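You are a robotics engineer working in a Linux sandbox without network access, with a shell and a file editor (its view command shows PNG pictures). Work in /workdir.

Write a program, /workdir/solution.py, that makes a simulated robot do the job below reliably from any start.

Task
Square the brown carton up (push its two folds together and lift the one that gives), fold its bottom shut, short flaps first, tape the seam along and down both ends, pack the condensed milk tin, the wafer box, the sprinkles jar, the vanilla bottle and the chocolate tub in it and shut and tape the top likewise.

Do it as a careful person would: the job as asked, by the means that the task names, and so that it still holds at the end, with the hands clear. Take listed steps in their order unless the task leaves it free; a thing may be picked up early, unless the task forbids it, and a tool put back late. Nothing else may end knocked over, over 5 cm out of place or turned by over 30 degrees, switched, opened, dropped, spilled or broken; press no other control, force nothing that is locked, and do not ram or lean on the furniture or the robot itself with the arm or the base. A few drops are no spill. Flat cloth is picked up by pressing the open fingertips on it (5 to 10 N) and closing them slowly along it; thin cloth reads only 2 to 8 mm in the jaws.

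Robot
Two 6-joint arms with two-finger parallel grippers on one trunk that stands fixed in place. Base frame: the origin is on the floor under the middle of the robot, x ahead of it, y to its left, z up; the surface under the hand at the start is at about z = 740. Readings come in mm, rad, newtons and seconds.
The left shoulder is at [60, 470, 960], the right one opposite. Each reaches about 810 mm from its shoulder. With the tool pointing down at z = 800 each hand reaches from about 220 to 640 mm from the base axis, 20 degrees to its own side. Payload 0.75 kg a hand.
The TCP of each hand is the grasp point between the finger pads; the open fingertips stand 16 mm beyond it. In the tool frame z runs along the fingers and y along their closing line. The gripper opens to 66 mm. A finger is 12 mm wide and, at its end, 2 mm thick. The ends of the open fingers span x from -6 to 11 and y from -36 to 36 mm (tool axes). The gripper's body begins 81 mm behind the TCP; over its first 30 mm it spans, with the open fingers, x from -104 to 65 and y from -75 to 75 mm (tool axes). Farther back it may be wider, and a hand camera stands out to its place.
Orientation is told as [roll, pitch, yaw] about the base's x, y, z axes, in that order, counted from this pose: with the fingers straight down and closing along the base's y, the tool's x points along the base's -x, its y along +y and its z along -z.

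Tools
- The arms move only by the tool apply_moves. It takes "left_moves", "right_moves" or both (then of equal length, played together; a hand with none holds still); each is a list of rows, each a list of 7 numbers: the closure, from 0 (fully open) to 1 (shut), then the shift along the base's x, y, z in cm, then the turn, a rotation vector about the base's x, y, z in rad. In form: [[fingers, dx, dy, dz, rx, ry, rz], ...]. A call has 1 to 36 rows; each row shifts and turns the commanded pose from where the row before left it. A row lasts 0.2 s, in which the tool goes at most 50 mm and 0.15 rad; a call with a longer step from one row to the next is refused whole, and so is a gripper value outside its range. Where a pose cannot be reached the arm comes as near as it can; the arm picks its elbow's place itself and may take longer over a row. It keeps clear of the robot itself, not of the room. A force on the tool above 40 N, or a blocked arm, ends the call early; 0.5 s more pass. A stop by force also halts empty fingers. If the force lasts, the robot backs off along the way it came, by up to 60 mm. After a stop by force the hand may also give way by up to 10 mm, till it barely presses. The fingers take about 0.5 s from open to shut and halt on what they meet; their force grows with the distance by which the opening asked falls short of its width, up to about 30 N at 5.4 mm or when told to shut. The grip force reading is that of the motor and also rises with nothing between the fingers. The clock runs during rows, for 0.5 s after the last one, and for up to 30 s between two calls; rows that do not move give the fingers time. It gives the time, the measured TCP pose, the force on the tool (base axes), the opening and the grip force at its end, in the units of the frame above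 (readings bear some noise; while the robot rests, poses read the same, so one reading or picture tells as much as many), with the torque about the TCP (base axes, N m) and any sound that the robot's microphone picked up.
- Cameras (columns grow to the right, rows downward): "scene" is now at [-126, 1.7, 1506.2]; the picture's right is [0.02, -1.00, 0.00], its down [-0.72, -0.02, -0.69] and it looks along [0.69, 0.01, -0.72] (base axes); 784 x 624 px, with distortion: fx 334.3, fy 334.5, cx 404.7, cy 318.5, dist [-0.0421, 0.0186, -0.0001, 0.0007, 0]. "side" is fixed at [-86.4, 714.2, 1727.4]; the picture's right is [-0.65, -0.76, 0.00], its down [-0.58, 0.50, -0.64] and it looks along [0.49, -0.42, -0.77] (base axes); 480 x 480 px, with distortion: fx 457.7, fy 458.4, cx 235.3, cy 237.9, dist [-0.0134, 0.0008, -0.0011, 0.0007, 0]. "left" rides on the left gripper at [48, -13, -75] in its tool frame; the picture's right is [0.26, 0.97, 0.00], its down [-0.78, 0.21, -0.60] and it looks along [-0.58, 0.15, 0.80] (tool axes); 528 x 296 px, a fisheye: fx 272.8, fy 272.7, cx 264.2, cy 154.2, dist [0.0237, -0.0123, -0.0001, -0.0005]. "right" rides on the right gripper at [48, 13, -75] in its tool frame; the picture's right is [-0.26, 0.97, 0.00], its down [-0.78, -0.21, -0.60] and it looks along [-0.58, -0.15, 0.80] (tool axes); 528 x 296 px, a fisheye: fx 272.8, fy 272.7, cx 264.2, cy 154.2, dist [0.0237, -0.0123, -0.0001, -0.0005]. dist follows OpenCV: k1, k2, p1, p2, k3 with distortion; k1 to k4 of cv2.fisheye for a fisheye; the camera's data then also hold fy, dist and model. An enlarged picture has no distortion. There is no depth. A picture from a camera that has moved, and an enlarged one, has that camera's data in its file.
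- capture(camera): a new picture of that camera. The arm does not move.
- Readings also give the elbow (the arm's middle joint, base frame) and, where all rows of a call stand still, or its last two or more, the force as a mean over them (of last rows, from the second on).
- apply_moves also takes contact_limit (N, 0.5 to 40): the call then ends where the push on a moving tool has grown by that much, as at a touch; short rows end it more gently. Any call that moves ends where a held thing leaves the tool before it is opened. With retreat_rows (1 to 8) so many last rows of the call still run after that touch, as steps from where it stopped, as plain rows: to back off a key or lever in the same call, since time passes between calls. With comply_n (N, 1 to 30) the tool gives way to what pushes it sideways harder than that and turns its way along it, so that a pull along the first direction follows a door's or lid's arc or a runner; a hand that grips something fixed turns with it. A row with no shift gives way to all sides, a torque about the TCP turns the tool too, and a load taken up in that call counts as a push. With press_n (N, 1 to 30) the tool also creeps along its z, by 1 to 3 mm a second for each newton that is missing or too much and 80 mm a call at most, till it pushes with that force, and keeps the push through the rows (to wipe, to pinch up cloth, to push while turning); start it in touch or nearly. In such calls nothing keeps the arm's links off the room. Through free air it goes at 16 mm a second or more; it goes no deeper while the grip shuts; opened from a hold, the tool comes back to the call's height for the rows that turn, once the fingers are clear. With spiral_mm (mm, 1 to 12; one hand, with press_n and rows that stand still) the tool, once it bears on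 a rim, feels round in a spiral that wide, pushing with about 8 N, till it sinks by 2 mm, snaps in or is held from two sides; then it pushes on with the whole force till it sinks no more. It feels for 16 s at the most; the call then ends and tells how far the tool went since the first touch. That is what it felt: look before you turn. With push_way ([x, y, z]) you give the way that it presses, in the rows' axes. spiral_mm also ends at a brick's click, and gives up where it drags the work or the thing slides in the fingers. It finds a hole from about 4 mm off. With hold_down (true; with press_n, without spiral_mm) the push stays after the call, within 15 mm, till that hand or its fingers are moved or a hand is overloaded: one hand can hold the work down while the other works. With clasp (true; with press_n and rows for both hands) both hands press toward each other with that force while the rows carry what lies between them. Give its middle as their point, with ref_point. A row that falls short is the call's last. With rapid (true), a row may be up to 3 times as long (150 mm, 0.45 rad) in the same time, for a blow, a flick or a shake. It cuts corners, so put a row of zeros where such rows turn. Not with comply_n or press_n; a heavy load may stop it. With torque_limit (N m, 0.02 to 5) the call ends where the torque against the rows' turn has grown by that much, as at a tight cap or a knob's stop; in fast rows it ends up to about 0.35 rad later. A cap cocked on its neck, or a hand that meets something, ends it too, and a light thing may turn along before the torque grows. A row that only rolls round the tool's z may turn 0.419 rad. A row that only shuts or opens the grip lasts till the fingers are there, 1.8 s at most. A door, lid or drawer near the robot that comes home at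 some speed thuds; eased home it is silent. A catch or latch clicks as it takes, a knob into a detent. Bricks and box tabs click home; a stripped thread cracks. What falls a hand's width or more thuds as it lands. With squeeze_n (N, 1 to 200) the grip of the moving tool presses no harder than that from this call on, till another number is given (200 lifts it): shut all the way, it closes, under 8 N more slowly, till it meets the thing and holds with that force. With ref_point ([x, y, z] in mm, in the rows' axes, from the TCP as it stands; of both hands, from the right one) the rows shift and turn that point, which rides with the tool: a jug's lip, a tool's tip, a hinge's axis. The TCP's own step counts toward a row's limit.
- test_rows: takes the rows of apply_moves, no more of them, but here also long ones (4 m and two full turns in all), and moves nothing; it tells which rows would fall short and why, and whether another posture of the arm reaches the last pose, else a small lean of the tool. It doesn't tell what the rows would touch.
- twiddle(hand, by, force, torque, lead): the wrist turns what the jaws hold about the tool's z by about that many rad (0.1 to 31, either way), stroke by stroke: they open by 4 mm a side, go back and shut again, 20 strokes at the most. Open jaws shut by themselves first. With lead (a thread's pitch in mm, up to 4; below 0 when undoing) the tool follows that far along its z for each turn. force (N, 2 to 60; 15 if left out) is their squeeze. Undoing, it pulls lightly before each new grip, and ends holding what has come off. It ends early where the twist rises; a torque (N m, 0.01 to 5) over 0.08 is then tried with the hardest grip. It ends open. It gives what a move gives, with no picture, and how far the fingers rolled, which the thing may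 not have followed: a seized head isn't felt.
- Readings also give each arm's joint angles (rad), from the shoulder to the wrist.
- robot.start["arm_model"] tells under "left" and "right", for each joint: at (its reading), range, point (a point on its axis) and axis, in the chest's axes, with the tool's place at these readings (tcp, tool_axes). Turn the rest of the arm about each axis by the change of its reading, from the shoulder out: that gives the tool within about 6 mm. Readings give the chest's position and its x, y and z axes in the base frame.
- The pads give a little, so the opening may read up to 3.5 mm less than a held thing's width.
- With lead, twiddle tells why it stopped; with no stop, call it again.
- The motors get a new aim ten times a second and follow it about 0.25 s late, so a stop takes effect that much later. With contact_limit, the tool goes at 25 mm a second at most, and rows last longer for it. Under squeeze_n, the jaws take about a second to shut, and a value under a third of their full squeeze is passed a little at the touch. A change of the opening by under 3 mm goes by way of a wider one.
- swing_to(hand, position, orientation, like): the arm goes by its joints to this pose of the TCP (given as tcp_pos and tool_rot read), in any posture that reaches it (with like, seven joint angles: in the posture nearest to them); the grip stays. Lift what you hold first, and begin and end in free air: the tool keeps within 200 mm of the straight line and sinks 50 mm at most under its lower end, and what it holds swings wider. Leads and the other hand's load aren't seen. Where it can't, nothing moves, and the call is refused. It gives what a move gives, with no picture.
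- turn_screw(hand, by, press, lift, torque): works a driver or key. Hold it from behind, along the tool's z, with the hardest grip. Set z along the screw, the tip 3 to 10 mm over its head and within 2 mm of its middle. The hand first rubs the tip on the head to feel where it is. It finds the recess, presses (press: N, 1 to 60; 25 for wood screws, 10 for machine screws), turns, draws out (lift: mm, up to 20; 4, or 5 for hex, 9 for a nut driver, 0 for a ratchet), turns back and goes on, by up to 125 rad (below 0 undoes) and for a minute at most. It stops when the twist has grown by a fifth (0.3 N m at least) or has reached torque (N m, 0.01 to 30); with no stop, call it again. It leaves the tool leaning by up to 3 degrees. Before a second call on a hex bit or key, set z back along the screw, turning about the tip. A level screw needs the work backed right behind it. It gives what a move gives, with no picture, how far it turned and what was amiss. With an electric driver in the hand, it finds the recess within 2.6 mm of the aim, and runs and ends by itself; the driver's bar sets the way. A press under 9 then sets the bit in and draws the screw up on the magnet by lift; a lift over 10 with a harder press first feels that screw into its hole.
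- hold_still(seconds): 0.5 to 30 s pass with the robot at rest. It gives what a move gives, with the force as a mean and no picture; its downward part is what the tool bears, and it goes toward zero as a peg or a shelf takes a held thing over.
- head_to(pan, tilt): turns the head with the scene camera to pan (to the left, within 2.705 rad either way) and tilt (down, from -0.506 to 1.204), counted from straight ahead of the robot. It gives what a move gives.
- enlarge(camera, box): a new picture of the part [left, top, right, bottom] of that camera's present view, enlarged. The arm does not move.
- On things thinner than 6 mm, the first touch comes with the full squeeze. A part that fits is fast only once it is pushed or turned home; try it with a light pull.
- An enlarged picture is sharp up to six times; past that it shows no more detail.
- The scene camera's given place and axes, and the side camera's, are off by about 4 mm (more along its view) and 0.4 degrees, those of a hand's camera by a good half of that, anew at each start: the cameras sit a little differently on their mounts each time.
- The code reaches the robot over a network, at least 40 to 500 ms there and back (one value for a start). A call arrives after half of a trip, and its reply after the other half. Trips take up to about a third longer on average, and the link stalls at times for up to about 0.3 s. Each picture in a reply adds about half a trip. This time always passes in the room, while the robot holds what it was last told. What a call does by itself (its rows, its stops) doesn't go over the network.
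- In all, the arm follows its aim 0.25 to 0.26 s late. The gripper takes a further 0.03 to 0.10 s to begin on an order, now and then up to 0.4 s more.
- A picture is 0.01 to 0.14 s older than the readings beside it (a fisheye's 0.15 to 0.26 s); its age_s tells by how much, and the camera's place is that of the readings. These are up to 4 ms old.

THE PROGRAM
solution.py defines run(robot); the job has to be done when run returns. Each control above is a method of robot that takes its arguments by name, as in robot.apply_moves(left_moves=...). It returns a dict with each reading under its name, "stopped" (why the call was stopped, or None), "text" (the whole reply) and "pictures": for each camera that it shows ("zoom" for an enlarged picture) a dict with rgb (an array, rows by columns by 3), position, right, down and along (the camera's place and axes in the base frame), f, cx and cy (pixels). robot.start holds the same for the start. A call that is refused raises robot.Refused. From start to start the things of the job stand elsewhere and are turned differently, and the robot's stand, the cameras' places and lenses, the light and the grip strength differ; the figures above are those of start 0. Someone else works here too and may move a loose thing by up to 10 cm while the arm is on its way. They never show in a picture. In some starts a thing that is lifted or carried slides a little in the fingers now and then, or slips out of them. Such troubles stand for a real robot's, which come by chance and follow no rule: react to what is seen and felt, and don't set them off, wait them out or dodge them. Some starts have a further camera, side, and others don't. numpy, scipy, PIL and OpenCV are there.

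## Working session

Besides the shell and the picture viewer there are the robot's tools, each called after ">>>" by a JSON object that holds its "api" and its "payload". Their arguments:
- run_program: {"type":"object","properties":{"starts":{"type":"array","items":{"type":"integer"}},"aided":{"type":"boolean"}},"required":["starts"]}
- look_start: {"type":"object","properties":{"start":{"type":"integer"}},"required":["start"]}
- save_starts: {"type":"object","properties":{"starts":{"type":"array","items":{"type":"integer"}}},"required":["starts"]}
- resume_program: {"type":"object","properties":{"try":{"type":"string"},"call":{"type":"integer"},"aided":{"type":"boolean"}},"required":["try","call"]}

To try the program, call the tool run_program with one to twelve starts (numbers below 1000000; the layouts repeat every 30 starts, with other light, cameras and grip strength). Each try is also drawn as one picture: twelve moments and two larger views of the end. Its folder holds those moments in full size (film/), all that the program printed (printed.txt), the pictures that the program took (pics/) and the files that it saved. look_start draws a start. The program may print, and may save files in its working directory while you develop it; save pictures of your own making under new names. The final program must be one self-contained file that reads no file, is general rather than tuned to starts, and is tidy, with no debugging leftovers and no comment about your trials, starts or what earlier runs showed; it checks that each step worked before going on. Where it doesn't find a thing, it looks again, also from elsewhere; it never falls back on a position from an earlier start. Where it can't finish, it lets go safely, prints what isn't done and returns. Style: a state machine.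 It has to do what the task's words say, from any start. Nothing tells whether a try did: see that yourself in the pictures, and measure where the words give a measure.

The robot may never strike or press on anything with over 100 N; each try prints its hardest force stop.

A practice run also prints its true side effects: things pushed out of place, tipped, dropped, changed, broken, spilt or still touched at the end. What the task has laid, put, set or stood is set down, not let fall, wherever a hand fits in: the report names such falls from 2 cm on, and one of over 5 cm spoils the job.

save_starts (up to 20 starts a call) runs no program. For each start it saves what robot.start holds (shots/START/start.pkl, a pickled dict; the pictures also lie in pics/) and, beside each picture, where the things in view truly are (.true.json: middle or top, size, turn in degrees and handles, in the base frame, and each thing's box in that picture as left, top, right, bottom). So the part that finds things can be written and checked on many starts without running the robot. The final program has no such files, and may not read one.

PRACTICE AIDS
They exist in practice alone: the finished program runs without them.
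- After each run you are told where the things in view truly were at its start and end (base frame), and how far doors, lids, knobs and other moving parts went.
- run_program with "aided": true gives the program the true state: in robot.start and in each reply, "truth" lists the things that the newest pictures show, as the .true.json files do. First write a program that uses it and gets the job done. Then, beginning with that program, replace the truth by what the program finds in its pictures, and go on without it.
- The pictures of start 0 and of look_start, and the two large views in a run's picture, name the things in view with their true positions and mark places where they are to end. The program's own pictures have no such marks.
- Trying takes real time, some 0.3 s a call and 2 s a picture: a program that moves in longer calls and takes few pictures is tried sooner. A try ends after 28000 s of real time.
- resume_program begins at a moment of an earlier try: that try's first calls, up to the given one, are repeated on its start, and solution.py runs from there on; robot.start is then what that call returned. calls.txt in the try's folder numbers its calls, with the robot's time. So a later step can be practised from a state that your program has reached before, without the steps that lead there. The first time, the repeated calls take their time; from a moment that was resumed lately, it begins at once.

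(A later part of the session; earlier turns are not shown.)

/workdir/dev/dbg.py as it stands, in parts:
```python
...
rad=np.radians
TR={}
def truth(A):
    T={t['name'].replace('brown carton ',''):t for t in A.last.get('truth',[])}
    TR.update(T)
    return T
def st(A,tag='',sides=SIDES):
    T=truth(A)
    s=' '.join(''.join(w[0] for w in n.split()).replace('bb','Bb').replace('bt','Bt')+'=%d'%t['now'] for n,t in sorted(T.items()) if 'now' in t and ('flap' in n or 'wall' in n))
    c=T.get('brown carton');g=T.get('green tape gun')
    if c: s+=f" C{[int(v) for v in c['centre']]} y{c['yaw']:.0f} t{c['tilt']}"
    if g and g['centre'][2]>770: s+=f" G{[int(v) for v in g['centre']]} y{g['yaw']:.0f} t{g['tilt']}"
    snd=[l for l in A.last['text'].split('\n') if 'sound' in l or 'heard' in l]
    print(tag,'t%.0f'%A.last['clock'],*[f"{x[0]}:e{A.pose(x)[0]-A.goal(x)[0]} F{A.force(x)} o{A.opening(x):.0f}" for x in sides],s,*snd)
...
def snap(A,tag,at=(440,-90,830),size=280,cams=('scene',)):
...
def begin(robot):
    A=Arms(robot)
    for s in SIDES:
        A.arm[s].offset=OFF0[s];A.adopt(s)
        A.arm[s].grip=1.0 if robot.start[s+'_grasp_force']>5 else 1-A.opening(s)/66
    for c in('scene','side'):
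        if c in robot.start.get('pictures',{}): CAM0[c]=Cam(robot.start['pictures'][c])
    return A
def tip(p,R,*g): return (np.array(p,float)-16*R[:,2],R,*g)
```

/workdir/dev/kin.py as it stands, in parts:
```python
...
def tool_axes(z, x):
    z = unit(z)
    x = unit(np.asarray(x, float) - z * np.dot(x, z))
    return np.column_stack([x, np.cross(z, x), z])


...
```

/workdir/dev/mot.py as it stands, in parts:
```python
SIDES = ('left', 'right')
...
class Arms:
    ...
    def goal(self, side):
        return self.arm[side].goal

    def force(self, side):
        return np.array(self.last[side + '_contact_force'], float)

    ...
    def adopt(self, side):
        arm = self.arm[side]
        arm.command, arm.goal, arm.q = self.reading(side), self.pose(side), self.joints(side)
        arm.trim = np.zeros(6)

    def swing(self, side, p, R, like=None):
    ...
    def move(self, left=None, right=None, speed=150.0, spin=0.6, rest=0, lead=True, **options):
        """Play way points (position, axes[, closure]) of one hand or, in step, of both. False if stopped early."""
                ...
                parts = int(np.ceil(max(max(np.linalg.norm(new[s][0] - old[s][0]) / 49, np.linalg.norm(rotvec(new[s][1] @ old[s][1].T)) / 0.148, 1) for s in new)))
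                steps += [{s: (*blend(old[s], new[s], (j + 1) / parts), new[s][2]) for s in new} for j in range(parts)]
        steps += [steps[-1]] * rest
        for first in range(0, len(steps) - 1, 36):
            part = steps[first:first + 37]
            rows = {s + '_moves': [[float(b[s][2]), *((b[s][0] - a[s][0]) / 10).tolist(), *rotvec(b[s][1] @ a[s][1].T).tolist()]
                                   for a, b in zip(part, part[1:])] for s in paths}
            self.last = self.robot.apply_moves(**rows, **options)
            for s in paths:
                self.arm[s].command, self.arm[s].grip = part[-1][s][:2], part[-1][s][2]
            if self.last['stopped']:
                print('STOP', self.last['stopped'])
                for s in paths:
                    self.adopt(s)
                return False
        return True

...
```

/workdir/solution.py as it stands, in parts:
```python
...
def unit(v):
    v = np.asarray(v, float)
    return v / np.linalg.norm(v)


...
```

```bash
/workdir/dev/last 3 500
```

```text
/workdir/runs/007_start0
above t7 l:e[-0.6 -1.8 3.2] F[1.9 -1.6 1.7] o66 r:e[-0.5 -0.1 2.6] F[-1. 0.4 3.8] o66 Bbf=0 Btf=0 bw=178 fbf=0 ftf=0 lbf=0 ltf=0 lw=2 C[493, -44, 742] y-94 t0
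settled t10 l:e[-1.1 0.8 -4. ] F[4.4 -3.1 0.7] o66 r:e[1.2 0.5 0.7] F[-0.6 1.1 7.8] o66 Bbf=0 Btf=0 bw=178 fbf=0 ftf=0 lbf=0 ltf=0 lw=2 C[493, -44, 742] y-94 t0
z6 t11 l:e[-0.2 0.3 0.1] F[-0.6 -0.4 2.6] o66 r:e[1.2 2.7 2.9] F[-2.6 2. 9. ] o66 Bbf=0 Btf=0 bw=178 fbf=0 ftf=0 lbf=0 ltf=0 lw=2 C[493, -44, 742] y-94 t0
z3 t12 l:e[0.3 1.2 0.4] F[-3.4 2.3 4. ] o66 r:e[-0.2 3.2 1.3] F[-3.6 1.1 9.7] o66 Bbf=0 Btf=0 bw=178 fbf=0 ftf=0 lbf=0 ltf=0 lw=2 C[493, -44, 742] y-94 t0 G[442, -400, 772] y4 t9
z0 t13 l:e[1.4 1. 3.4] F[-4.4 3.4 7.6] o66 r:e[-0.2 3.2 1.3] F[-4.9 0.9 8.8] o66 Bbf=0 Btf=0 bw=178 fbf=0 ftf=0 lbf=0 ltf=0 lw=2 C[493, -44, 742] y-94 t0 G[442, -400, 772] y4 t9
in5 t15 l:e[3. 2.8 1.7] F[-9.5 8.2 3.7] o66 r:e[2.7 2. -1. ] F[-6.5 -0.2 4.8] o66 Bbf=0 Btf=0 bw=178 fbf=0 lbf=0 ltf=0 lw=2 rw=2 C[493, -44, 742] y-94 t0 G[442, -399, 772] y3 t9
in8 t16 l:e[5. 4.1 2.2] F[-9.7 9. 3.6] o66 r:e[3.2 -0.9 -1. ] F[-4.3 -3.8 6.9] o66 Bbf=0 Btf=0 bw=178 fbf=0 lbf=0 ltf=0 lw=2 rw=2 C[493, -44, 742] y-94 t0
in11 t17 l:e[5.4 4.1 2.4] F[-9.7 9.2 2.9] o66 r:e[3.7 -4.3 -0.7] F[-7. -6.5 9.5] o66 Bbf=0 Btf=0 bw=178 fbf=0 lbf=0 ltf=0 lw=2 rw=2 C[493, -44, 742] y-94 t0
th5 t18 l:e[5.2 4.6 2.3] F[-9.2 8.3 4.3] o66 r:e[1.2 0.4 -2.9] F[6. 1.5 -3.9] o66 Bbf=0 bw=178 fbf=0 ftf=0 lbf=0 ltf=0 lw=2 rw=2 C[494, -39, 742] y-95 t0
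th10 t19 l:e[4.9 3.3 2.9] F[-7.5 7.2 3.3] o66 r:e[1.3 -0.2 -3.4] F[6.4 1.5 -3.1] o66 Bbf=0 bw=178 fbf=0 ftf=0 lbf=0 ltf=0 lw=2 rw=2 C[494, -40, 742] y-95 t0
th15 t20 l:e[4.8 3. 3. ] F[-7.5 6.7 2.4] o66 r:e[0.7 0. -4.2] F[5.2 1.5 -4.7] o66 Bbf=0 bw=178 fbf=0 ftf=0 lbf=0 ltf=0 lw=2 rw=2 C[494, -40, 742] y-95 t0
th20 t21 l:e[4.9 2.9 2.4] F[-7.4 5.8 3.7] o66 r:e[1. -0.1 -3.3] F[5. 1.9 -3.9] o66 Bbf=0 bw=178 fbf=0 ftf=0 lbf=0 ltf=0 lw=2 rbf=0 C[494, -40, 742] y-95 t0
th30 t23 l:e[4.9 2.9 2.4] F[-5.8 5.5 3.4] o66 r:e[-0. 0.2 -3.9] F[2.2 0.4 -4.3] o66 Bbf=0 bw=178 fbf=0 ftf=0 lbf=0 ltf=0 lw=2 rbf=0 C[494, -40, 742] y-95 t0
th40 t24 l:e[5.2 2.7 2.7] F[-5.1 4.6 3.6] o66 r:e[1.5 -0.9 -4.3] F[-0.1 -0.4 -3.8] o66 Bbf=0 Btf=0 bw=178 fbf=0 ftf=0 lbf=0 ltf=0 lw=2 rbf=0 C[494, -41, 742] y-95 t0
th50 t25 l:e[5.2 2.7 2.7] F[-4.2 4.5 3.5] o66 r:e[0.7 -0.9 -3.9] F[0.2 0.3 -4. ] o66 Bbf=0 Btf=0 bw=178 fbf=0 ftf=0 lbf=0 ltf=0 lw=2 rbf=0 C[494, -41, 742] y-95 t0
th60 t27 l:e[5.3 2.6 2.2] F[-4.9 4.2 4.8] o66 r:e[1.2 1.2 -1.5] F[-5.4 -2.5 0.2] o66 Bbf=0 Btf=0 bw=178 fbf=0 ftf=0 lbf=0 ltf=0 lw=2 rbf=0 C[494, -41, 742] y-95 t0
th70 t28 l:e[4.7 2.3 2.1] F[-4.7 4.4 5.3] o66 r:e[1.5 -0.4 -1.8] F[-5.6 -2. 2.1] o66 Bbf=0 Btf=0 bw=178 fbf=0 ftf=0 lbf=0 ltf=0 lw=2 rbf=0 C[494, -41, 742] y-95 t0
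th80 t30 l:e[4.7 2.3 2.1] F[-3.8 4. 4.5] o66 r:e[0.6 -0.8 -2.6] F[-5.1 -1.7 1.6] o66 Bbf=0 Btf=0 bw=178 fbf=0 ftf=0 lbf=0 ltf=0 lw=2 rbf=0 C[494, -41, 742] y-95 t0
th90 t31 l:e[4.7 2.3 2.1] F[-3.6 4.1 4.1] o66 r:e[1.2 -1.6 -2.5] F[-5. -2. 2.1] o66 Bbf=0 Btf=0 bw=178 fbf=0 ftf=0 lbf=0 ltf=0 lw=2 rbf=0 C[494, -41, 742] y-95 t0
th100 t32 l:e[5.2 1.9 2.8] F[-2.6 2.5 5.1] o66 r:e[-0.3 -0.6 -2.2] F[-5. -2.5 1.7] o66 Bbf=0 Btf=0 bw=178 fbf=0 ftf=0 lbf=0 ltf=0 lw=2 rbf=0 C[494, -41, 742] y-95 t0
th110 t33 l:e[5.2 1.9 2.8] F[-2.7 3.2 4.7] o66 r:e[0.1 -0.8 -2.4] F[-4.8 -3.2 2.3] o66 Bbf=0 Btf=0 bw=178 fbf=0 ftf=0 lbf=0 ltf=0 lw=2 rbf=0 C[494, -41, 742] y-95 t0
th120 t34 l:e[5.2 1.9 2.8] F[-3. 4.4 4.4] o66 r:e[-0.9 -0.1 -3.1] F[-4.1 -2.8 1.4] o66 Bbf=0 Btf=0 bw=178 fbf=0 ftf=0 lbf=0 ltf=0 lw=2 rbf=0 C[494, -41, 742] y-95 t0
off t38 l:e[5.2 1.9 2.8] F[-2.3 4. 5.3] o66 r:e[0.1 0.5 -4. ] F[6.5 1.1 -2.6] o66 Bbf=0 Btf=0 bw=178 fbf=0 ftf=0 lbf=0 ltf=0 lw=2 rbf=0 C[494, -41, 742] y-95 t0
wait t41 l:e[5.5 1.6 2.8] F[-1.7 3.8 5.4] o66 r:e[-0.6 -0.4 -4.1] F[4.7 2.5 -3.1] o66 Bbf=0 Btf=0 bw=178 fbf=0 ftf=0 lbf=0 ltf=0 lw=2 rbf=0 C[494, -41, 742] y-95 t0
wait t45 l:e[5.5 1.6 2.8] F[-1.3 2.6 5.7] o66 r:e[-0.7 -0.4 -3.5] F[4.6 1.1 -2.3] o66 Bbf=0 Btf=0 bw=178 fbf=0 ftf=0 lbf=0 ltf=0 lw=2 rbf=0 C[494, -41, 742] y-95 t0
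wait t49 l:e[5.2 1.8 2.7] F[-1.4 3. 5.8] o66 r:e[-1.6 -0.3 -3. ] F[2.9 0.8 -2.4] o66 Bbf=0 Btf=0 bw=178 fbf=0 ftf=0 lbf=0 ltf=0 lw=2 rbf=0 C[494, -41, 742] y-95 t0
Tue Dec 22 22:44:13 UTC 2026
```

View /workdir/v/a.jpg

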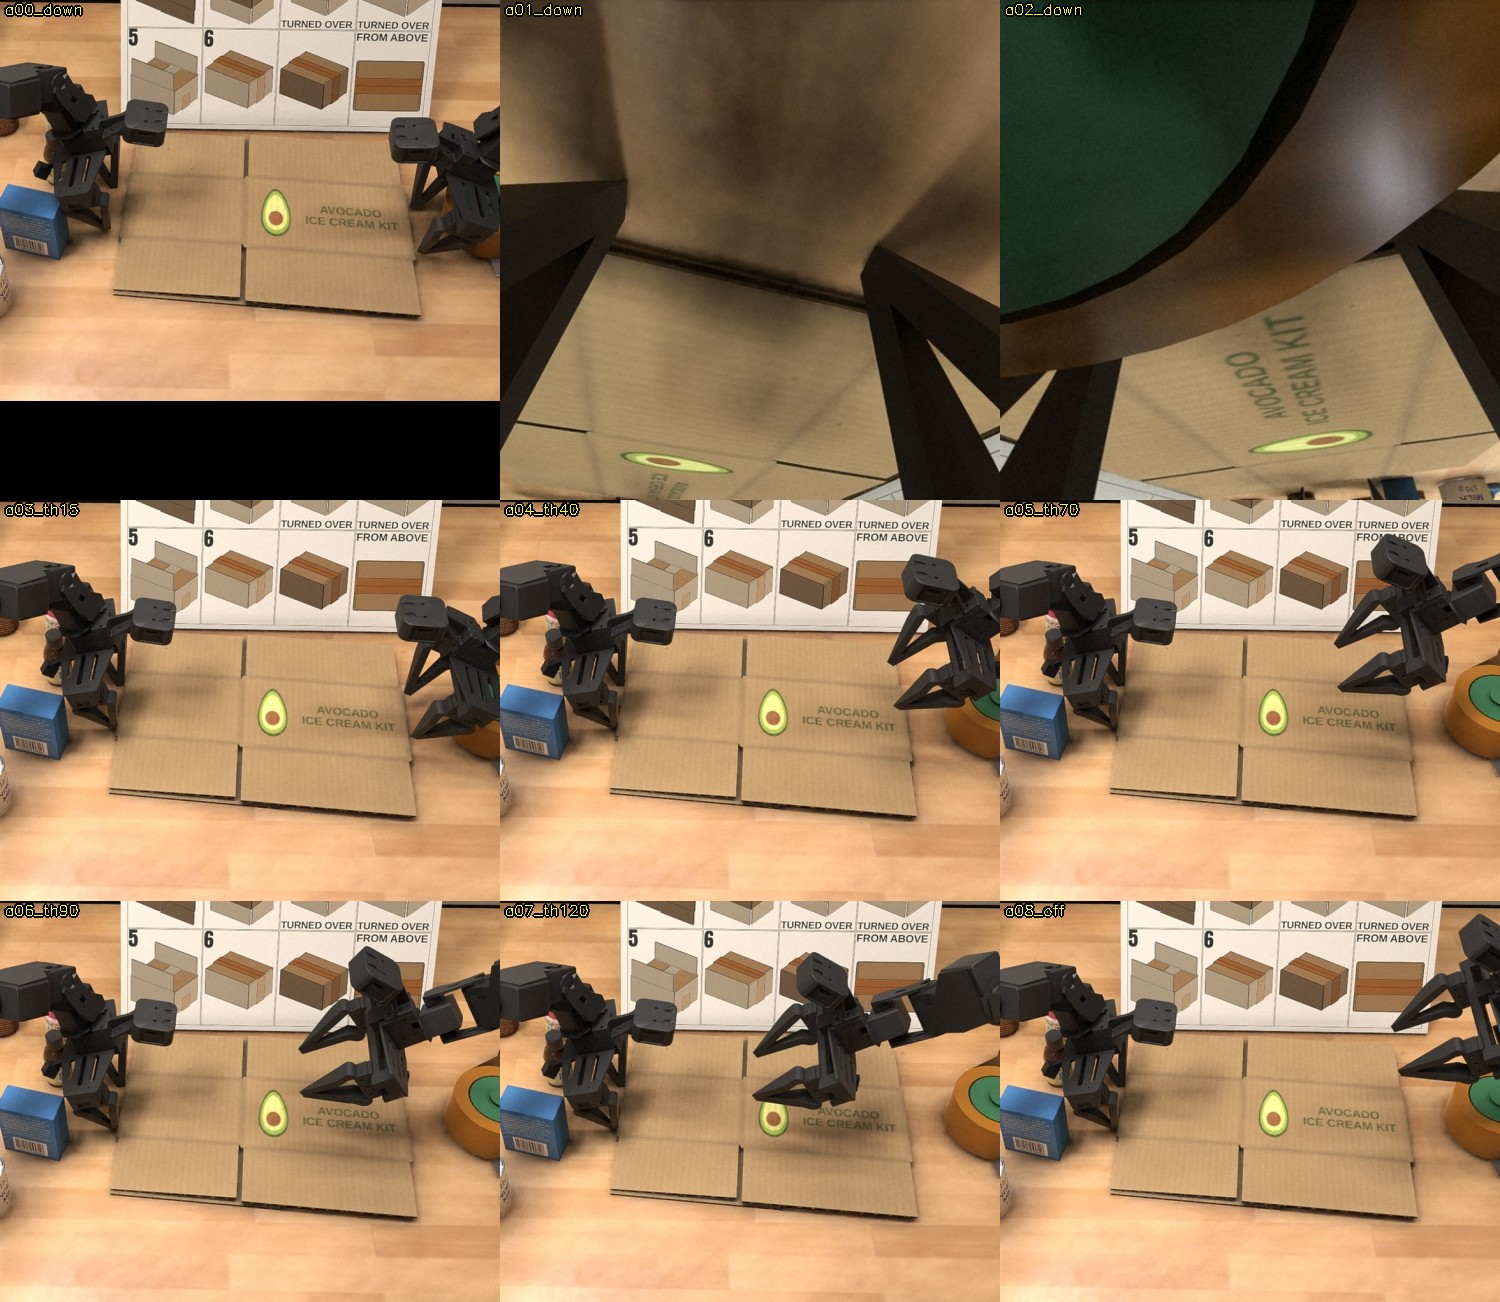

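```bash
cd /workdir; sed -i 's/^DRAG = .*/DRAG = np.array([3.0, 7.5, 7.0, 4.0, 5.0, 4.5]) * 1e-3/' dev/mot.py
python3 - <<'E'
s=open('/workdir/dev/dbg.py').read()
s=s.replace("if 'now' in t and ('flap' in n or 'wall' in n))","if 'now' in t and ('flap' in n and abs(t['now'])>1 or 'wall' in n))")
open('/workdir/dev/dbg.py','w').write(s)
E
cat > dev/e4.py <<'E'
def frame(A):
    c=truth(A)['brown carton'];a=rad(c['yaw']);U=np.array([np.cos(a),np.sin(a),0])
    return np.array([*c['centre'][:2],740.]),U,np.cross(Z,U)
def run(robot):
    A=begin(robot)
    O,U,V=frame(A)
    def RL(t): return tool_axes(U*np.sin(rad(t))-Z*np.cos(rad(t)),-U-Z*.01)
    def RR(t): return tool_axes(-U*np.sin(rad(t))-Z*np.cos(rad(t)),U-Z*.01)
    A.swing('right',*tip(O+80*U+130*Z,RR(5)))
    A.move(right=tip(O+80*U+25*Z,RR(5)))
    A.move(right=tip(O+80*U+5*Z,RR(5)),speed=30);st(A,'press',['right'])
    U=-Y
    A.move(right=tip([385,-125,745],RR(5)),speed=60);st(A,'drag',['right'])
    A.move(right=tip([385,-125,800],RR(5)));st(A,'up',['right'])
    O,U,V=frame(A)
    A.swing('left',*tip(O-112*U+160*Z,RL(8)))
    A.move(right=tip(O+266*U+60*Z,RR(20)))
    A.move(left=tip(O-112*U+10*Z,RL(8)),right=tip(O+266*U+10*Z,RR(20)));st(A,'above')
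    A.move(left=tip(O-112*U+2*Z,RL(8)),right=tip(O+266*U+3*Z,RR(20)),rest=1);st(A,f'down')
    for d in(10,15):
        A.move(left=tip(O-(112-d)*U+2*Z,RL(8)),right=tip(O+(266-d)*U+3*Z,RR(20)),rest=1);st(A,f'in{d}')
    for th in(5,10,20,30,40,50,60,70,80,90,100,110,120):
        t=rad(th);d=U*np.cos(t)+Z*np.sin(t);n=U*np.sin(t)-Z*np.cos(t)
        r=np.interp(th,[0,20,50,90],[146,145,135,100])
        A.move(right=tip(O+100*U+d*r+n*np.interp(th,[0,30],[2,8]),RR(np.interp(th,[0,90],[20,55]))),speed=40);st(A,f'th{th}',['right'])
        if th in(20,40,70,90,120):snap(A,f'th{th}',at=(380,-90,830))
    A.move(right=(A.goal('right')[0]+U*150+Z*60,None),speed=80);st(A,'off',[])
    snap(A,'off',at=(380,-90,830))
    for i in range(2):
        A.last=robot.hold_still(seconds=3);st(A,'wait',[])
    print(' '*2500)
E
dev/mk e4.py
```

```text
(no output)
```

>>> {"api": "run_program", "payload": {"starts": [0], "aided": true}}

```text
start 0: the program ran to its end; ended at 50 s after 33 calls; force stops 4, the hardest at 41 N; side effects: kit box left is still touched; picture: runs/008_start0/film.png
truly, at the start (base frame, mm): brown carton middle [493.0, -44.0, 742.0], turned -94.0 degrees; condensed milk tin middle [359.0, 205.0, 773.0], turned -3.0 degrees; brown carton inside top [444.0, -40.0, 818.0], turned -94.0 degrees; wafer box middle [442.0, 154.0, 780.0], turned 74.0 degrees; sprinkles jar middle [618.0, 144.0, 777.0], turned -4.0 degrees; vanilla bottle middle [548.0, 143.0, 781.0], turned 172.0 degrees; chocolate tub middle [643.0, 233.0, 767.0], turned 63.0 degrees; brown carton left bottom flap middle [405.0, -12.0, 748.0], turned to 0.0 degrees (shut 90.0, open 0.0); brown carton front bottom flap middle [399.0, -37.0, 742.0], turned to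 0.0 degrees (shut 90.0, open 0.0); brown carton back bottom flap middle [388.0, -186.0, 751.0], turned to 0.0 degrees (shut 90.0, open 0.0); brown carton left wall middle [495.0, -19.0, 748.0], turned to 2.0 degrees (shut 90.0, open 0.0); brown carton back wall middle [481.0, -193.0, 751.0], turned to 178.0 degrees (shut 90.0, open 0.0); brown carton left top flap middle [585.0, -26.0, 748.0], turned to 0.0 degrees (shut 90.0, open 0.0); brown carton front top flap middle [587.0, -51.0, 742.0], turned to 0.0 degrees (shut 90.0, open 0.0); brown carton back top flap middle [575.0, -201.0, 751.0], turned to 0.0 degrees (shut 90.0, open 0.0); yellow pudding basin middle [465.0, 510.0, 776.0], turned -90.0 degrees
truly, at the end (base frame, mm): brown carton middle [481.0, 71.0, 742.0], turned -108.0 degrees; condensed milk tin middle [359.0, 206.0, 773.0], turned -2.0 degrees; brown carton inside top [434.0, 87.0, 818.0], turned -108.0 degrees; wafer box middle [500.0, 249.0, 780.0], turned 76.0 degrees; sprinkles jar middle [632.0, 182.0, 777.0], turned -3.0 degrees; vanilla bottle middle [569.0, 252.0, 757.0], turned -22.0 degrees; chocolate tub middle [643.0, 233.0, 767.0], turned 63.0 degrees; brown carton left wall middle [489.0, 95.0, 748.0], turned to 2.0 degrees (shut 90.0, open 0.0); brown carton left bottom flap middle [404.0, 123.0, 748.0], turned to 0.0 degrees (shut 90.0, open 0.0); brown carton left top flap middle [574.0, 67.0, 748.0], turned to -0.0 degrees (shut 90.0, open 0.0); lock knob middle [488.0, 311.0, 761.0], turned -79.0 degrees; brown carton front bottom flap middle [392.0, 101.0, 742.0], turned to 0.0 degrees (shut 90.0, open 0.0); brown carton front top flap middle [570.0, 41.0, 742.0], turned to 0.4 degrees (shut 90.0, open 0.0); coil spring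 middle [437.0, 301.0, 762.0], turned -78.0 degrees; oak peg board middle [452.0, 356.0, 757.0], turned -79.0 degrees; sieve disc middle [580.0, 360.0, 793.0], turned -90.0 degrees
truly, parts that move: brown carton left bottom flap turns from 90 (shut) to 0 (open) degrees: 0 at the start, 0 to 0 on the way, 0 at the end; brown carton front bottom flap turns from 90 (shut) to 0 (open) degrees: 0 at the start, 0 to 0.1 on the way, 0 at the end; brown carton back bottom flap turns from 90 (shut) to 0 (open) degrees: 0 at the start, 0 to 0 on the way, 0 at the end; brown carton left wall turns from 90 (shut) to 0 (open) degrees: 2 at the start, 2 to 2.1 on the way, 2 at the end; brown carton back wall turns from 90 (shut) to 0 (open) degrees: 178 at the start, 178 to 178 on the way, 178 at the end; brown carton left top flap turns from 90 (shut) to 0 (open) degrees: 0 at the start, 0 to 0 on the way, -0 at the end; brown carton front top flap turns from 90 (shut) to 0 (open) degrees: 0 at the start, 0 to 0.4 on the way, 0.4 at the end; brown carton back top flap turns from 90 (shut) to 0 (open) degrees: 0 at the start, 0 to 0 on the way, 0 at the end
```

```bash
/workdir/dev/last 3 440
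```

```text
/workdir/runs/008_start0
press t5 r:e[1.4 -0.1 7.2] F[-1.8 -2. 12. ] o66 bw=178 lw=2 C[494, -43, 742] y-94 t0
drag t8 r:e[4.2 0.6 7.4] F[6.7 4. 1.3] o66 bw=178 lw=2 C[422, -49, 742] y-99 t0
up t9 r:e[0.8 1.9 2. ] F[-0.2 0.2 -3.5] o66 bw=178 lw=2 C[422, -49, 742] y-99 t0
above t15 l:e[-1.6 -2. -1.7] F[1.8 -2.1 1.6] o66 r:e[-2.2 -2.7 -2.5] F[-1.1 -1.4 2.3] o66 bw=178 lw=2 C[422, -49, 742] y-99 t0
down t16 l:e[-1.7 -2. -0.1] F[0.2 -1.5 6. ] o66 r:e[-1. -2.2 -0.4] F[-9.5 -7.4 19. ] o65 bw=178 lw=2 C[422, -49, 742] y-99 t0
in10 t17 l:e[0.4 -0.4 1.1] F[-7.6 7.7 2.8] o66 r:e[4.7 -4.9 -0.2] F[-6.4 -10.9 16.2] o66 bw=178 lw=2 C[421, -49, 742] y-99 t0
in15 t18 l:e[1.9 1.3 0. ] F[-7.2 9.5 2.7] o66 r:e[4.8 -6.2 -0.2] F[-6.5 -11.1 10.4] o66 bw=178 lw=2 C[421, -52, 742] y-99 t0
th5 t19 r:e[4. -5.3 -3.5] F[3.4 -7.7 -5.1] o66 bw=178 lw=2 C[422, -46, 743] y-99 t1
th10 t20 r:e[0.9 -5.3 -3.3] F[4. -4. -4.7] o66 bw=178 lw=2 C[421, -46, 747] y-99 t3
th20 t22 r:e[0.9 -8.7 -4.3] F[2.9 -9.5 -2.8] o66 bw=178 lw=2 C[421, -46, 753] y-99 t6
th30 t23 r:e[1.8 -15.9 -6.2] F[-1. -20.3 -1.2] o66 bw=178 lw=2 C[423, -43, 758] y-99 t9
th40 t24 r:e[5.9 -20.1 -4.5] F[-5.4 -30.9 3.3] o66 bw=178 lw=2 C[428, -36, 764] y-99 t13
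STOP stopped in row 3 (right hand): the force on the tool passed its limit at 41 N (the readings are from after the stop); the commanded pose is now the measured one
th50 t26 r:e[0. 0. 0.] F[2. -0.5 -0.5] o66 bw=178 lw=2 C[434, -28, 769] y-99 t16
th60 t28 r:e[14.4 -21.1 4.5] F[-6.7 -28.4 10.6] o66 bw=178 lw=2 C[446, -5, 773] y-100 t19
STOP stopped in row 3 (right hand): the force on the tool passed its limit at 40 N (the readings are from after the stop); the commanded pose is now the measured one
th70 t30 r:e[0. 0. 0.] F[3.2 -0.3 -1.8] o66 bw=178 lw=2 C[453, 5, 773] y-100 t18
th80 t32 r:e[18.3 -21.2 8.4] F[-7.2 -29.1 10.5] o66 bw=178 lw=2 rw=2 C[465, 31, 776] y-102 t20
STOP stopped in row 3 (right hand): the force on the tool passed its limit at 40 N (the readings are from after the stop); the commanded pose is now the measured one
th90 t33 r:e[0. 0. 0.] F[2.3 -0.3 -2.6] o66 bw=178 lw=2 rw=2 C[472, 40, 773] y-102 t18
th100 t36 r:e[23.8 -20.5 10.8] F[-5.5 -28.2 10.2] o66 bw=178 lw=2 rw=2 C[484, 65, 775] y-104 t20
STOP stopped in row 3 (right hand): the force on the tool passed its limit at 40 N (the readings are from after the stop); the commanded pose is now the measured one
th110 t37 r:e[0. 0. 0.] F[1. -0.4 -0.6] o66 bw=178 lw=2 rw=2 C[490, 74, 774] y-103 t19
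th120 t39 r:e[27.4 -23.3 9.9] F[-5.3 -27.9 8.7] o66 bw=178 lw=2 rw=2 C[499, 97, 772] y-105 t18
off t42 lw=2 C[481, 72, 742] y-108 t0
wait t46 lw=2 C[481, 71, 742] y-108 t0
wait t50 lw=2 C[481, 71, 742] y-108 t0
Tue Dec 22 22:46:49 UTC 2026
```

View /workdir/v/a.jpg

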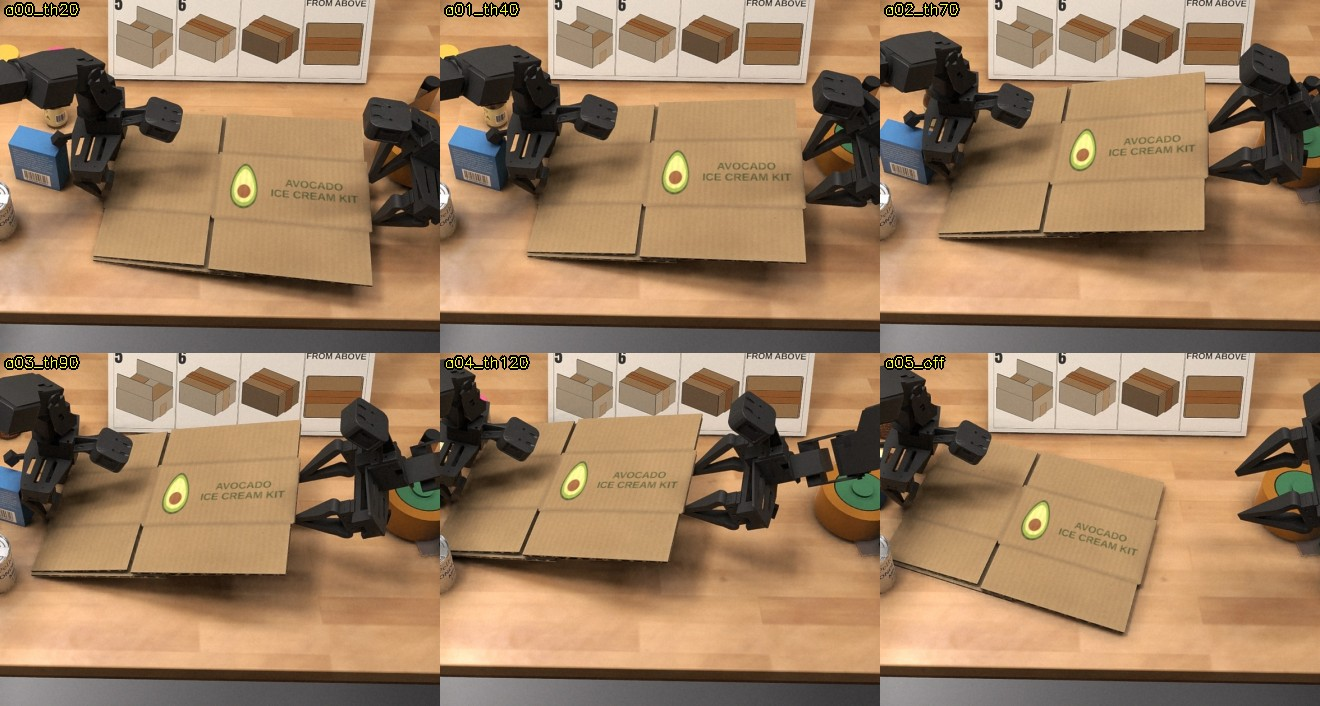

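```bash
cd /workdir
python3 - <<'E'
s=open('/workdir/dev/mot.py').read()
s=s.replace("""                for s in paths:
                    self.adopt(s)""","""                for s in paths if 'was asked' in self.last['stopped'] else SIDES:
                    self.adopt(s)""")
open('/workdir/dev/mot.py','w').write(s)
E
cat >> dev/dbg.py <<'E'
def frame(A):
    truth(A);c=TR['brown carton'];a=rad(c['yaw']);U=np.array([np.cos(a),np.sin(a),0])
    return np.array([*c['centre'][:2],740.]),U,np.cross(Z,U)
def lean(d,t): return unit(d)*np.sin(rad(t))-Z*np.cos(rad(t))
def run(robot):
    try: exp(begin(robot))
    except Exception:
        import traceback;print(traceback.format_exc()[-600:])
    print(' '*2500)
E
cat > dev/e4.py <<'E'
def exp(A):
    O,U,V=frame(A)
    P=lambda u,v,z:O+u*U+v*V+z*Z
    RL=tool_axes(lean(U,42),-V)
    RR=tool_axes(lean(-U,5),-V)
    A.swing('right',*tip(P(262,-45,130),RR))
    A.swing('left',*tip(P(30,-118,150),RL))
    A.move(left=tip(P(30,-118,25),RL,0.3),right=tip(P(256,-45,15),RR,1));st(A,'above')
    A.move(left=tip(P(30,-118,2),RL),right=tip(P(254,-45,3),RR),speed=30,rest=1);st(A,'press')
    snap(A,'press',P(50,-100,10),90,('scene','left'))
    for u in(45,52,58,64,72,80):
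        A.move(left=tip(P(u,-118,1),RL),speed=30);st(A,f'u{u}')
        if u in(52,64,80):snap(A,f'u{u}',P(50,-100,10),90,('scene','left'))
        if np.linalg.norm(A.force('left'))>20:break
E
dev/mk e4.py
```

```text
(no output)
```

>>> {"api": "run_program", "payload": {"starts": [0], "aided": true}}

```text
start 0: the program ran to its end; ended at 10 s after 7 calls; force stops 0; side effects: kit box left bottom is still touched; kit box back bottom is still touched; picture: runs/009_start0/film.png
truly, at the start (base frame, mm): brown carton middle [493.0, -44.0, 742.0], turned -94.0 degrees; condensed milk tin middle [359.0, 205.0, 773.0], turned -3.0 degrees; brown carton inside top [444.0, -40.0, 818.0], turned -94.0 degrees; wafer box middle [442.0, 154.0, 780.0], turned 74.0 degrees; sprinkles jar middle [618.0, 144.0, 777.0], turned -4.0 degrees; vanilla bottle middle [548.0, 143.0, 781.0], turned 172.0 degrees; chocolate tub middle [643.0, 233.0, 767.0], turned 63.0 degrees; brown carton left bottom flap middle [405.0, -12.0, 748.0], turned to 0.0 degrees (shut 90.0, open 0.0); brown carton front bottom flap middle [399.0, -37.0, 742.0], turned to 0.0 degrees (shut 90.0, open 0.0); brown carton back bottom flap middle [388.0, -186.0, 751.0], turned to 0.0 degrees (shut 90.0, open 0.0); brown carton left wall middle [495.0, -19.0, 748.0], turned to 2.0 degrees (shut 90.0, open 0.0); brown carton back wall middle [481.0, -193.0, 751.0], turned to 178.0 degrees (shut 90.0, open 0.0); brown carton left top flap middle [585.0, -26.0, 748.0], turned to 0.0 degrees (shut 90.0, open 0.0); brown carton front top flap middle [587.0, -51.0, 742.0], turned to 0.0 degrees (shut 90.0, open 0.0); brown carton back top flap middle [575.0, -201.0, 751.0], turned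 to 0.0 degrees (shut 90.0, open 0.0); yellow pudding basin middle [465.0, 510.0, 776.0], turned -90.0 degrees
truly, at the end (base frame, mm): brown carton middle [497.0, -49.0, 742.0], turned -93.0 degrees; condensed milk tin middle [359.0, 205.0, 773.0], turned -3.0 degrees; brown carton inside top [448.0, -47.0, 819.0], turned -93.0 degrees; wafer box middle [442.0, 154.0, 780.0], turned 74.0 degrees; sprinkles jar middle [618.0, 144.0, 777.0], turned -4.0 degrees; vanilla bottle middle [548.0, 143.0, 781.0], turned 172.0 degrees; chocolate tub middle [643.0, 233.0, 767.0], turned 63.0 degrees; brown carton front bottom flap middle [403.0, -44.0, 742.0], turned to -0.1 degrees (shut 90.0, open 0.0); brown carton left bottom flap middle [409.0, -19.0, 748.0], turned to 0.7 degrees (shut 90.0, open 0.0); green tape gun middle [445.0, -399.0, 769.0], turned 7.0 degrees; brown carton back bottom flap middle [396.0, -194.0, 750.0], turned to 0.4 degrees (shut 90.0, open 0.0); brown carton back wall middle [490.0, -199.0, 751.0], turned to 178.0 degrees (shut 90.0, open 0.0); brown carton left wall middle [498.0, -24.0, 749.0], turned to 2.0 degrees (shut 90.0, open 0.0); brown carton back top flap middle [584.0, -203.0, 751.0], turned to 0.0 degrees (shut 90.0, open 0.0); brown carton front top flap middle [591.0, -53.0, 742.0], turned to 0.0 degrees (shut 90.0, open 0.0); brown carton left top flap middle [588.0, -28.0, 749.0], turned to 0.0 degrees (shut 90.0, open 0.0)
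truly, parts that move: brown carton left bottom flap turns from 90 (shut) to 0 (open) degrees: 0 at the start, 0 to 0.7 on the way, 0.7 at the end; brown carton front bottom flap turns from 90 (shut) to 0 (open) degrees: 0 at the start, -0.1 to 0 on the way, -0.1 at the end; brown carton back bottom flap turns from 90 (shut) to 0 (open) degrees: 0 at the start, 0 to 0.4 on the way, 0.4 at the end; brown carton left wall turns from 90 (shut) to 0 (open) degrees: 2 at the start, 2 to 2 on the way, 2 at the end; brown carton back wall turns from 90 (shut) to 0 (open) degrees: 178 at the start, 178 to 178 on the way, 178 at the end; brown carton left top flap turns from 90 (shut) to 0 (open) degrees: 0 at the start, 0 to 0 on the way, 0 at the end; brown carton front top flap turns from 90 (shut) to 0 (open) degrees: 0 at the start, 0 to 0 on the way, 0 at the end; brown carton back top flap turns from 90 (shut) to 0 (open) degrees: 0 at the start, 0 to 0 on the way, 0 at the end
```

```bash
/workdir/dev/last 4 380
```

```text
/workdir/runs/009_start0
above t6 l:e[-1.2 -3. 4.2] F[-5.1 7.3 5.6] o46 r:e[-1.7 -0.9 -1.5] F[1.4 1.3 2.5] o0 bw=178 lw=2 C[494, -46, 742] y-94 t0
press t8 l:e[3.2 -9. 25.5] F[-11.4 16.5 23. ] o45 r:e[-0.2 -2.6 2.6] F[-6.7 -9.5 14.1] o0 bw=178 lw=2 C[497, -49, 742] y-93 t0
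u45 t10 l:e[9. -4.8 27.1] F[-9.5 19. 23.1] o45 r:e[0.6 -3.5 2. ] F[-4. -7.6 12.2] o0 bw=178 lw=2 C[497, -49, 742] y-93 t0
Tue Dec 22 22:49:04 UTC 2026
```

View /workdir/v/a.jpg

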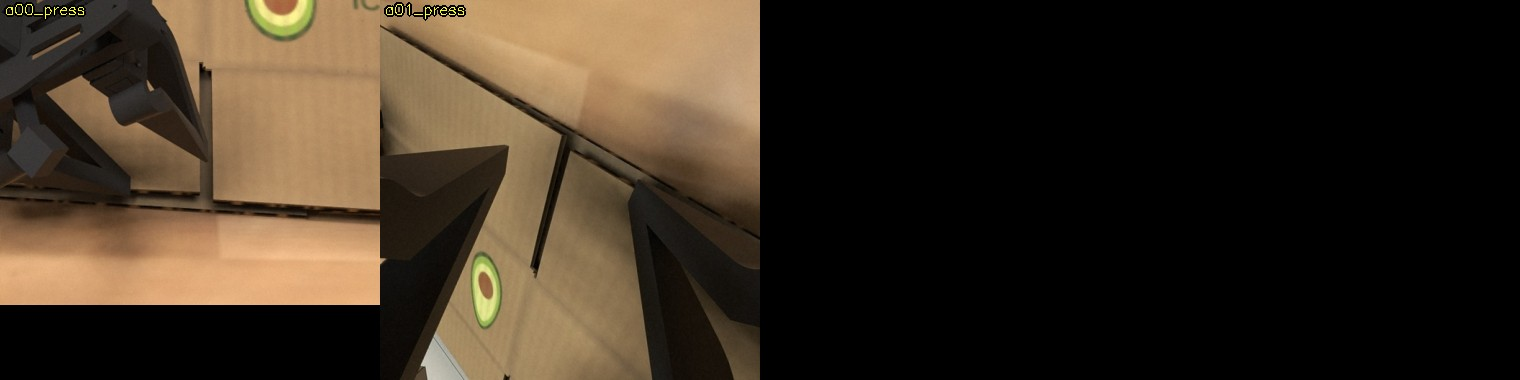

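```bash
cd /workdir; cat >> dev/dbg.py <<'E'
def at(p,R,off,*g): return (np.array(p,float)-R@np.array(off,float),R,*g)
def low(p,R,g=0):
    s=-np.sign(R[2,1]);return at(p,R,[0,s*(33*(1-g)+1),16],g)
E
cat > dev/e4.py <<'E'
def exp(A):
    O,U,V=frame(A)
    P=lambda u,v,z:O+u*U+v*V+z*Z
    d=unit(V+.6*U)
    RL=tool_axes(lean(d,38),np.cross(d,Z))
    RR=tool_axes(lean(-U,15),-V)
    A.swing('right',*tip(P(215,-20,130),RR))
    A.swing('left',*low(P(72,-142,150),RL)[:2])
    A.move(left=low(P(72,-142,25),RL),right=tip(P(215,-20,25),RR,1));st(A,'above')
    A.move(left=low(P(72,-142,6),RL),right=tip(P(215,-20,6),RR),speed=30,rest=1);st(A,'press')
    snap(A,'press',P(70,-100,10),90,('scene','left'))
    for v,z in((-134,6),(-129,6),(-126,10),(-123,18),(-115,32),(-100,50),(-80,60)):
        A.move(left=low(P(72,v,z),RL),speed=20);st(A,f'v{v}')
        if v in(-129,-115,-80):snap(A,f'v{v}',P(70,-100,10),90,('scene','left'))
        if np.linalg.norm(A.force('left'))>25:break
    A.move(left=low(P(72,-130,20),RL),speed=50);st(A,f'back')
    A.last=A.robot.hold_still(seconds=3);st(A,'wait',[])
E
dev/mk e4.py
```

```text
(no output)
```

>>> {"api": "run_program", "payload": {"starts": [0], "aided": true}}

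```text
start 0: the program ran to its end; ended at 26 s after 21 calls; force stops 0; side effects: kit box back is still touched; picture: runs/010_start0/film.png
truly, at the start (base frame, mm): brown carton middle [493.0, -44.0, 742.0], turned -94.0 degrees; condensed milk tin middle [359.0, 205.0, 773.0], turned -3.0 degrees; brown carton inside top [444.0, -40.0, 818.0], turned -94.0 degrees; wafer box middle [442.0, 154.0, 780.0], turned 74.0 degrees; sprinkles jar middle [618.0, 144.0, 777.0], turned -4.0 degrees; vanilla bottle middle [548.0, 143.0, 781.0], turned 172.0 degrees; chocolate tub middle [643.0, 233.0, 767.0], turned 63.0 degrees; brown carton left bottom flap middle [405.0, -12.0, 748.0], turned to 0.0 degrees (shut 90.0, open 0.0); brown carton front bottom flap middle [399.0, -37.0, 742.0], turned to 0.0 degrees (shut 90.0, open 0.0); brown carton back bottom flap middle [388.0, -186.0, 751.0], turned to 0.0 degrees (shut 90.0, open 0.0); brown carton left wall middle [495.0, -19.0, 748.0], turned to 2.0 degrees (shut 90.0, open 0.0); brown carton back wall middle [481.0, -193.0, 751.0], turned to 178.0 degrees (shut 90.0, open 0.0); brown carton left top flap middle [585.0, -26.0, 748.0], turned to 0.0 degrees (shut 90.0, open 0.0); brown carton front top flap middle [587.0, -51.0, 742.0], turned to 0.0 degrees (shut 90.0, open 0.0); brown carton back top flap middle [575.0, -201.0, 751.0], turned to 0.0 degrees (shut 90.0, open 0.0); yellow pudding basin middle [465.0, 510.0, 776.0], turned -90.0 degrees
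truly, at the end (base frame, mm): brown carton middle [526.0, -52.0, 745.0], turned -101.0 degrees; condensed milk tin middle [359.0, 205.0, 773.0], turned -3.0 degrees; brown carton inside top [477.0, -45.0, 822.0], turned -101.0 degrees; wafer box middle [442.0, 154.0, 780.0], turned 74.0 degrees; sprinkles jar middle [618.0, 144.0, 777.0], turned -4.0 degrees; vanilla bottle middle [548.0, 143.0, 781.0], turned 172.0 degrees; chocolate tub middle [643.0, 233.0, 767.0], turned 63.0 degrees; brown carton back wall middle [496.0, -200.0, 749.0], turned to 178.0 degrees (shut 90.0, open 0.0); brown carton right bottom flap middle [403.0, -206.0, 742.0], turned to 0.1 degrees (shut 90.0, open 0.0); brown carton back bottom flap middle [405.0, -181.0, 756.0], turned to -10.8 degrees (shut 90.0, open 0.0); brown carton front bottom flap middle [434.0, -34.0, 745.0], turned to -0.0 degrees (shut 90.0, open 0.0); green tape gun middle [445.0, -399.0, 769.0], turned 7.0 degrees; brown carton left bottom flap middle [443.0, -10.0, 753.0], turned to 0.0 degrees (shut 90.0, open 0.0); brown carton back top flap middle [588.0, -218.0, 749.0], turned to 0.0 degrees (shut 90.0, open 0.0); brown carton left wall middle [531.0, -28.0, 753.0], turned to 2.0 degrees (shut 90.0, open 0.0); brown carton front top flap middle [618.0, -71.0, 746.0], turned to 0.5 degrees (shut 90.0, open 0.0)
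truly, parts that move: brown carton left bottom flap turns from 90 (shut) to 0 (open) degrees: 0 at the start, 0 to 0 on the way, 0 at the end; brown carton front bottom flap turns from 90 (shut) to 0 (open) degrees: 0 at the start, 0 to 0 on the way, -0 at the end; brown carton back bottom flap turns from 90 (shut) to 0 (open) degrees: 0 at the start, -30.3 to 0 on the way, -10.8 at the end; brown carton left wall turns from 90 (shut) to 0 (open) degrees: 2 at the start, 2 to 3 on the way, 2 at the end; brown carton back wall turns from 90 (shut) to 0 (open) degrees: 178 at the start, 177 to 178 on the way, 178 at the end; brown carton left top flap turns from 90 (shut) to 0 (open) degrees: 0 at the start, 0 to 0 on the way, 0 at the end; brown carton front top flap turns from 90 (shut) to 0 (open) degrees: 0 at the start, 0 to 0.5 on the way, 0.5 at the end; brown carton back top flap turns from 90 (shut) to 0 (open) degrees: 0 at the start, 0 to 0 on the way, 0 at the end
```

```bash
/workdir/dev/last 4 380
```

```text
/workdir/runs/010_start0
above t6 l:e[-1.5 -1.2 0.6] F[0.5 -2.5 1.9] o66 r:e[-1.6 -1.9 -1. ] F[-0.8 0.1 1.9] o0 bw=178 lw=2 C[493, -44, 742] y-94 t0
press t8 l:e[-1.9 1. -4. ] F[-4. 10. 1.8] o66 r:e[-2.5 -1.6 1.2] F[-4.3 -3. 9.8] o0 bw=178 lw=2 C[493, -43, 745] y-94 t2
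v-134 t10 l:e[-0.3 -0.4 -0.7] F[-4. 10.8 2.8] o66 r:e[-1.4 -1.3 1.6] F[-5.8 -3.3 11.4] o0 bw=178 lw=2 C[493, -43, 745] y-94 t2
v-129 t11 l:e[-1. -0.5 -0.4] F[-4.7 11.7 2.3] o66 r:e[-1.4 -1.3 1.6] F[-5.1 -2.8 11.3] o0 bw=178 lw=2 C[493, -43, 745] y-94 t2
v-126 t12 l:e[-1.7 -1.2 -1.1] F[-5.4 10.4 0.2] o66 r:e[-1.4 -1. 1.7] F[-4.8 -2.6 11.1] o0 bw=178 lw=2 C[494, -43, 745] y-94 t2
v-123 t14 l:e[-1.8 0.8 -5.4] F[-1.1 -0.4 -5.8] o66 r:e[-0. -1.5 1.8] F[-1.7 -1.3 9.9] o0 Bbf=-4 bw=178 lw=2 C[497, -43, 745] y-95 t2
v-115 t15 l:e[-6.3 0.1 -9.6] F[-5.4 7.3 -6.4] o66 r:e[0.8 -1.3 1.9] F[-0.7 -1.3 12.2] o0 Bbf=-11 bw=177 lw=2 C[499, -44, 746] y-95 t2
v-100 t18 l:e[-11.6 -0.1 -13. ] F[-9.6 12.5 -2.9] o66 r:e[2. -2.2 2. ] F[1. -1.8 14.7] o0 Bbf=-19 bw=177 lw=3 C[509, -46, 750] y-97 t4
v-80 t20 l:e[-9.3 -1.5 -10.1] F[-12.8 18.7 0.3] o66 r:e[5.1 -4. 3.3] F[3. -3. 10.5] o0 Bbf=-29 bw=177 lw=3 C[530, -55, 753] y-102 t4
back t22 l:e[0.1 -2.7 4.1] F[4.6 -10.4 -3.4] o66 r:e[4. -3. 1.9] F[2.2 -1.7 9.4] o0 Bbf=-10 bw=178 lw=2 C[526, -52, 745] y-101 t2
wait t26 Bbf=-10 bw=178 lw=2 C[526, -52, 745] y-101 t2
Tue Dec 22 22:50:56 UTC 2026
```

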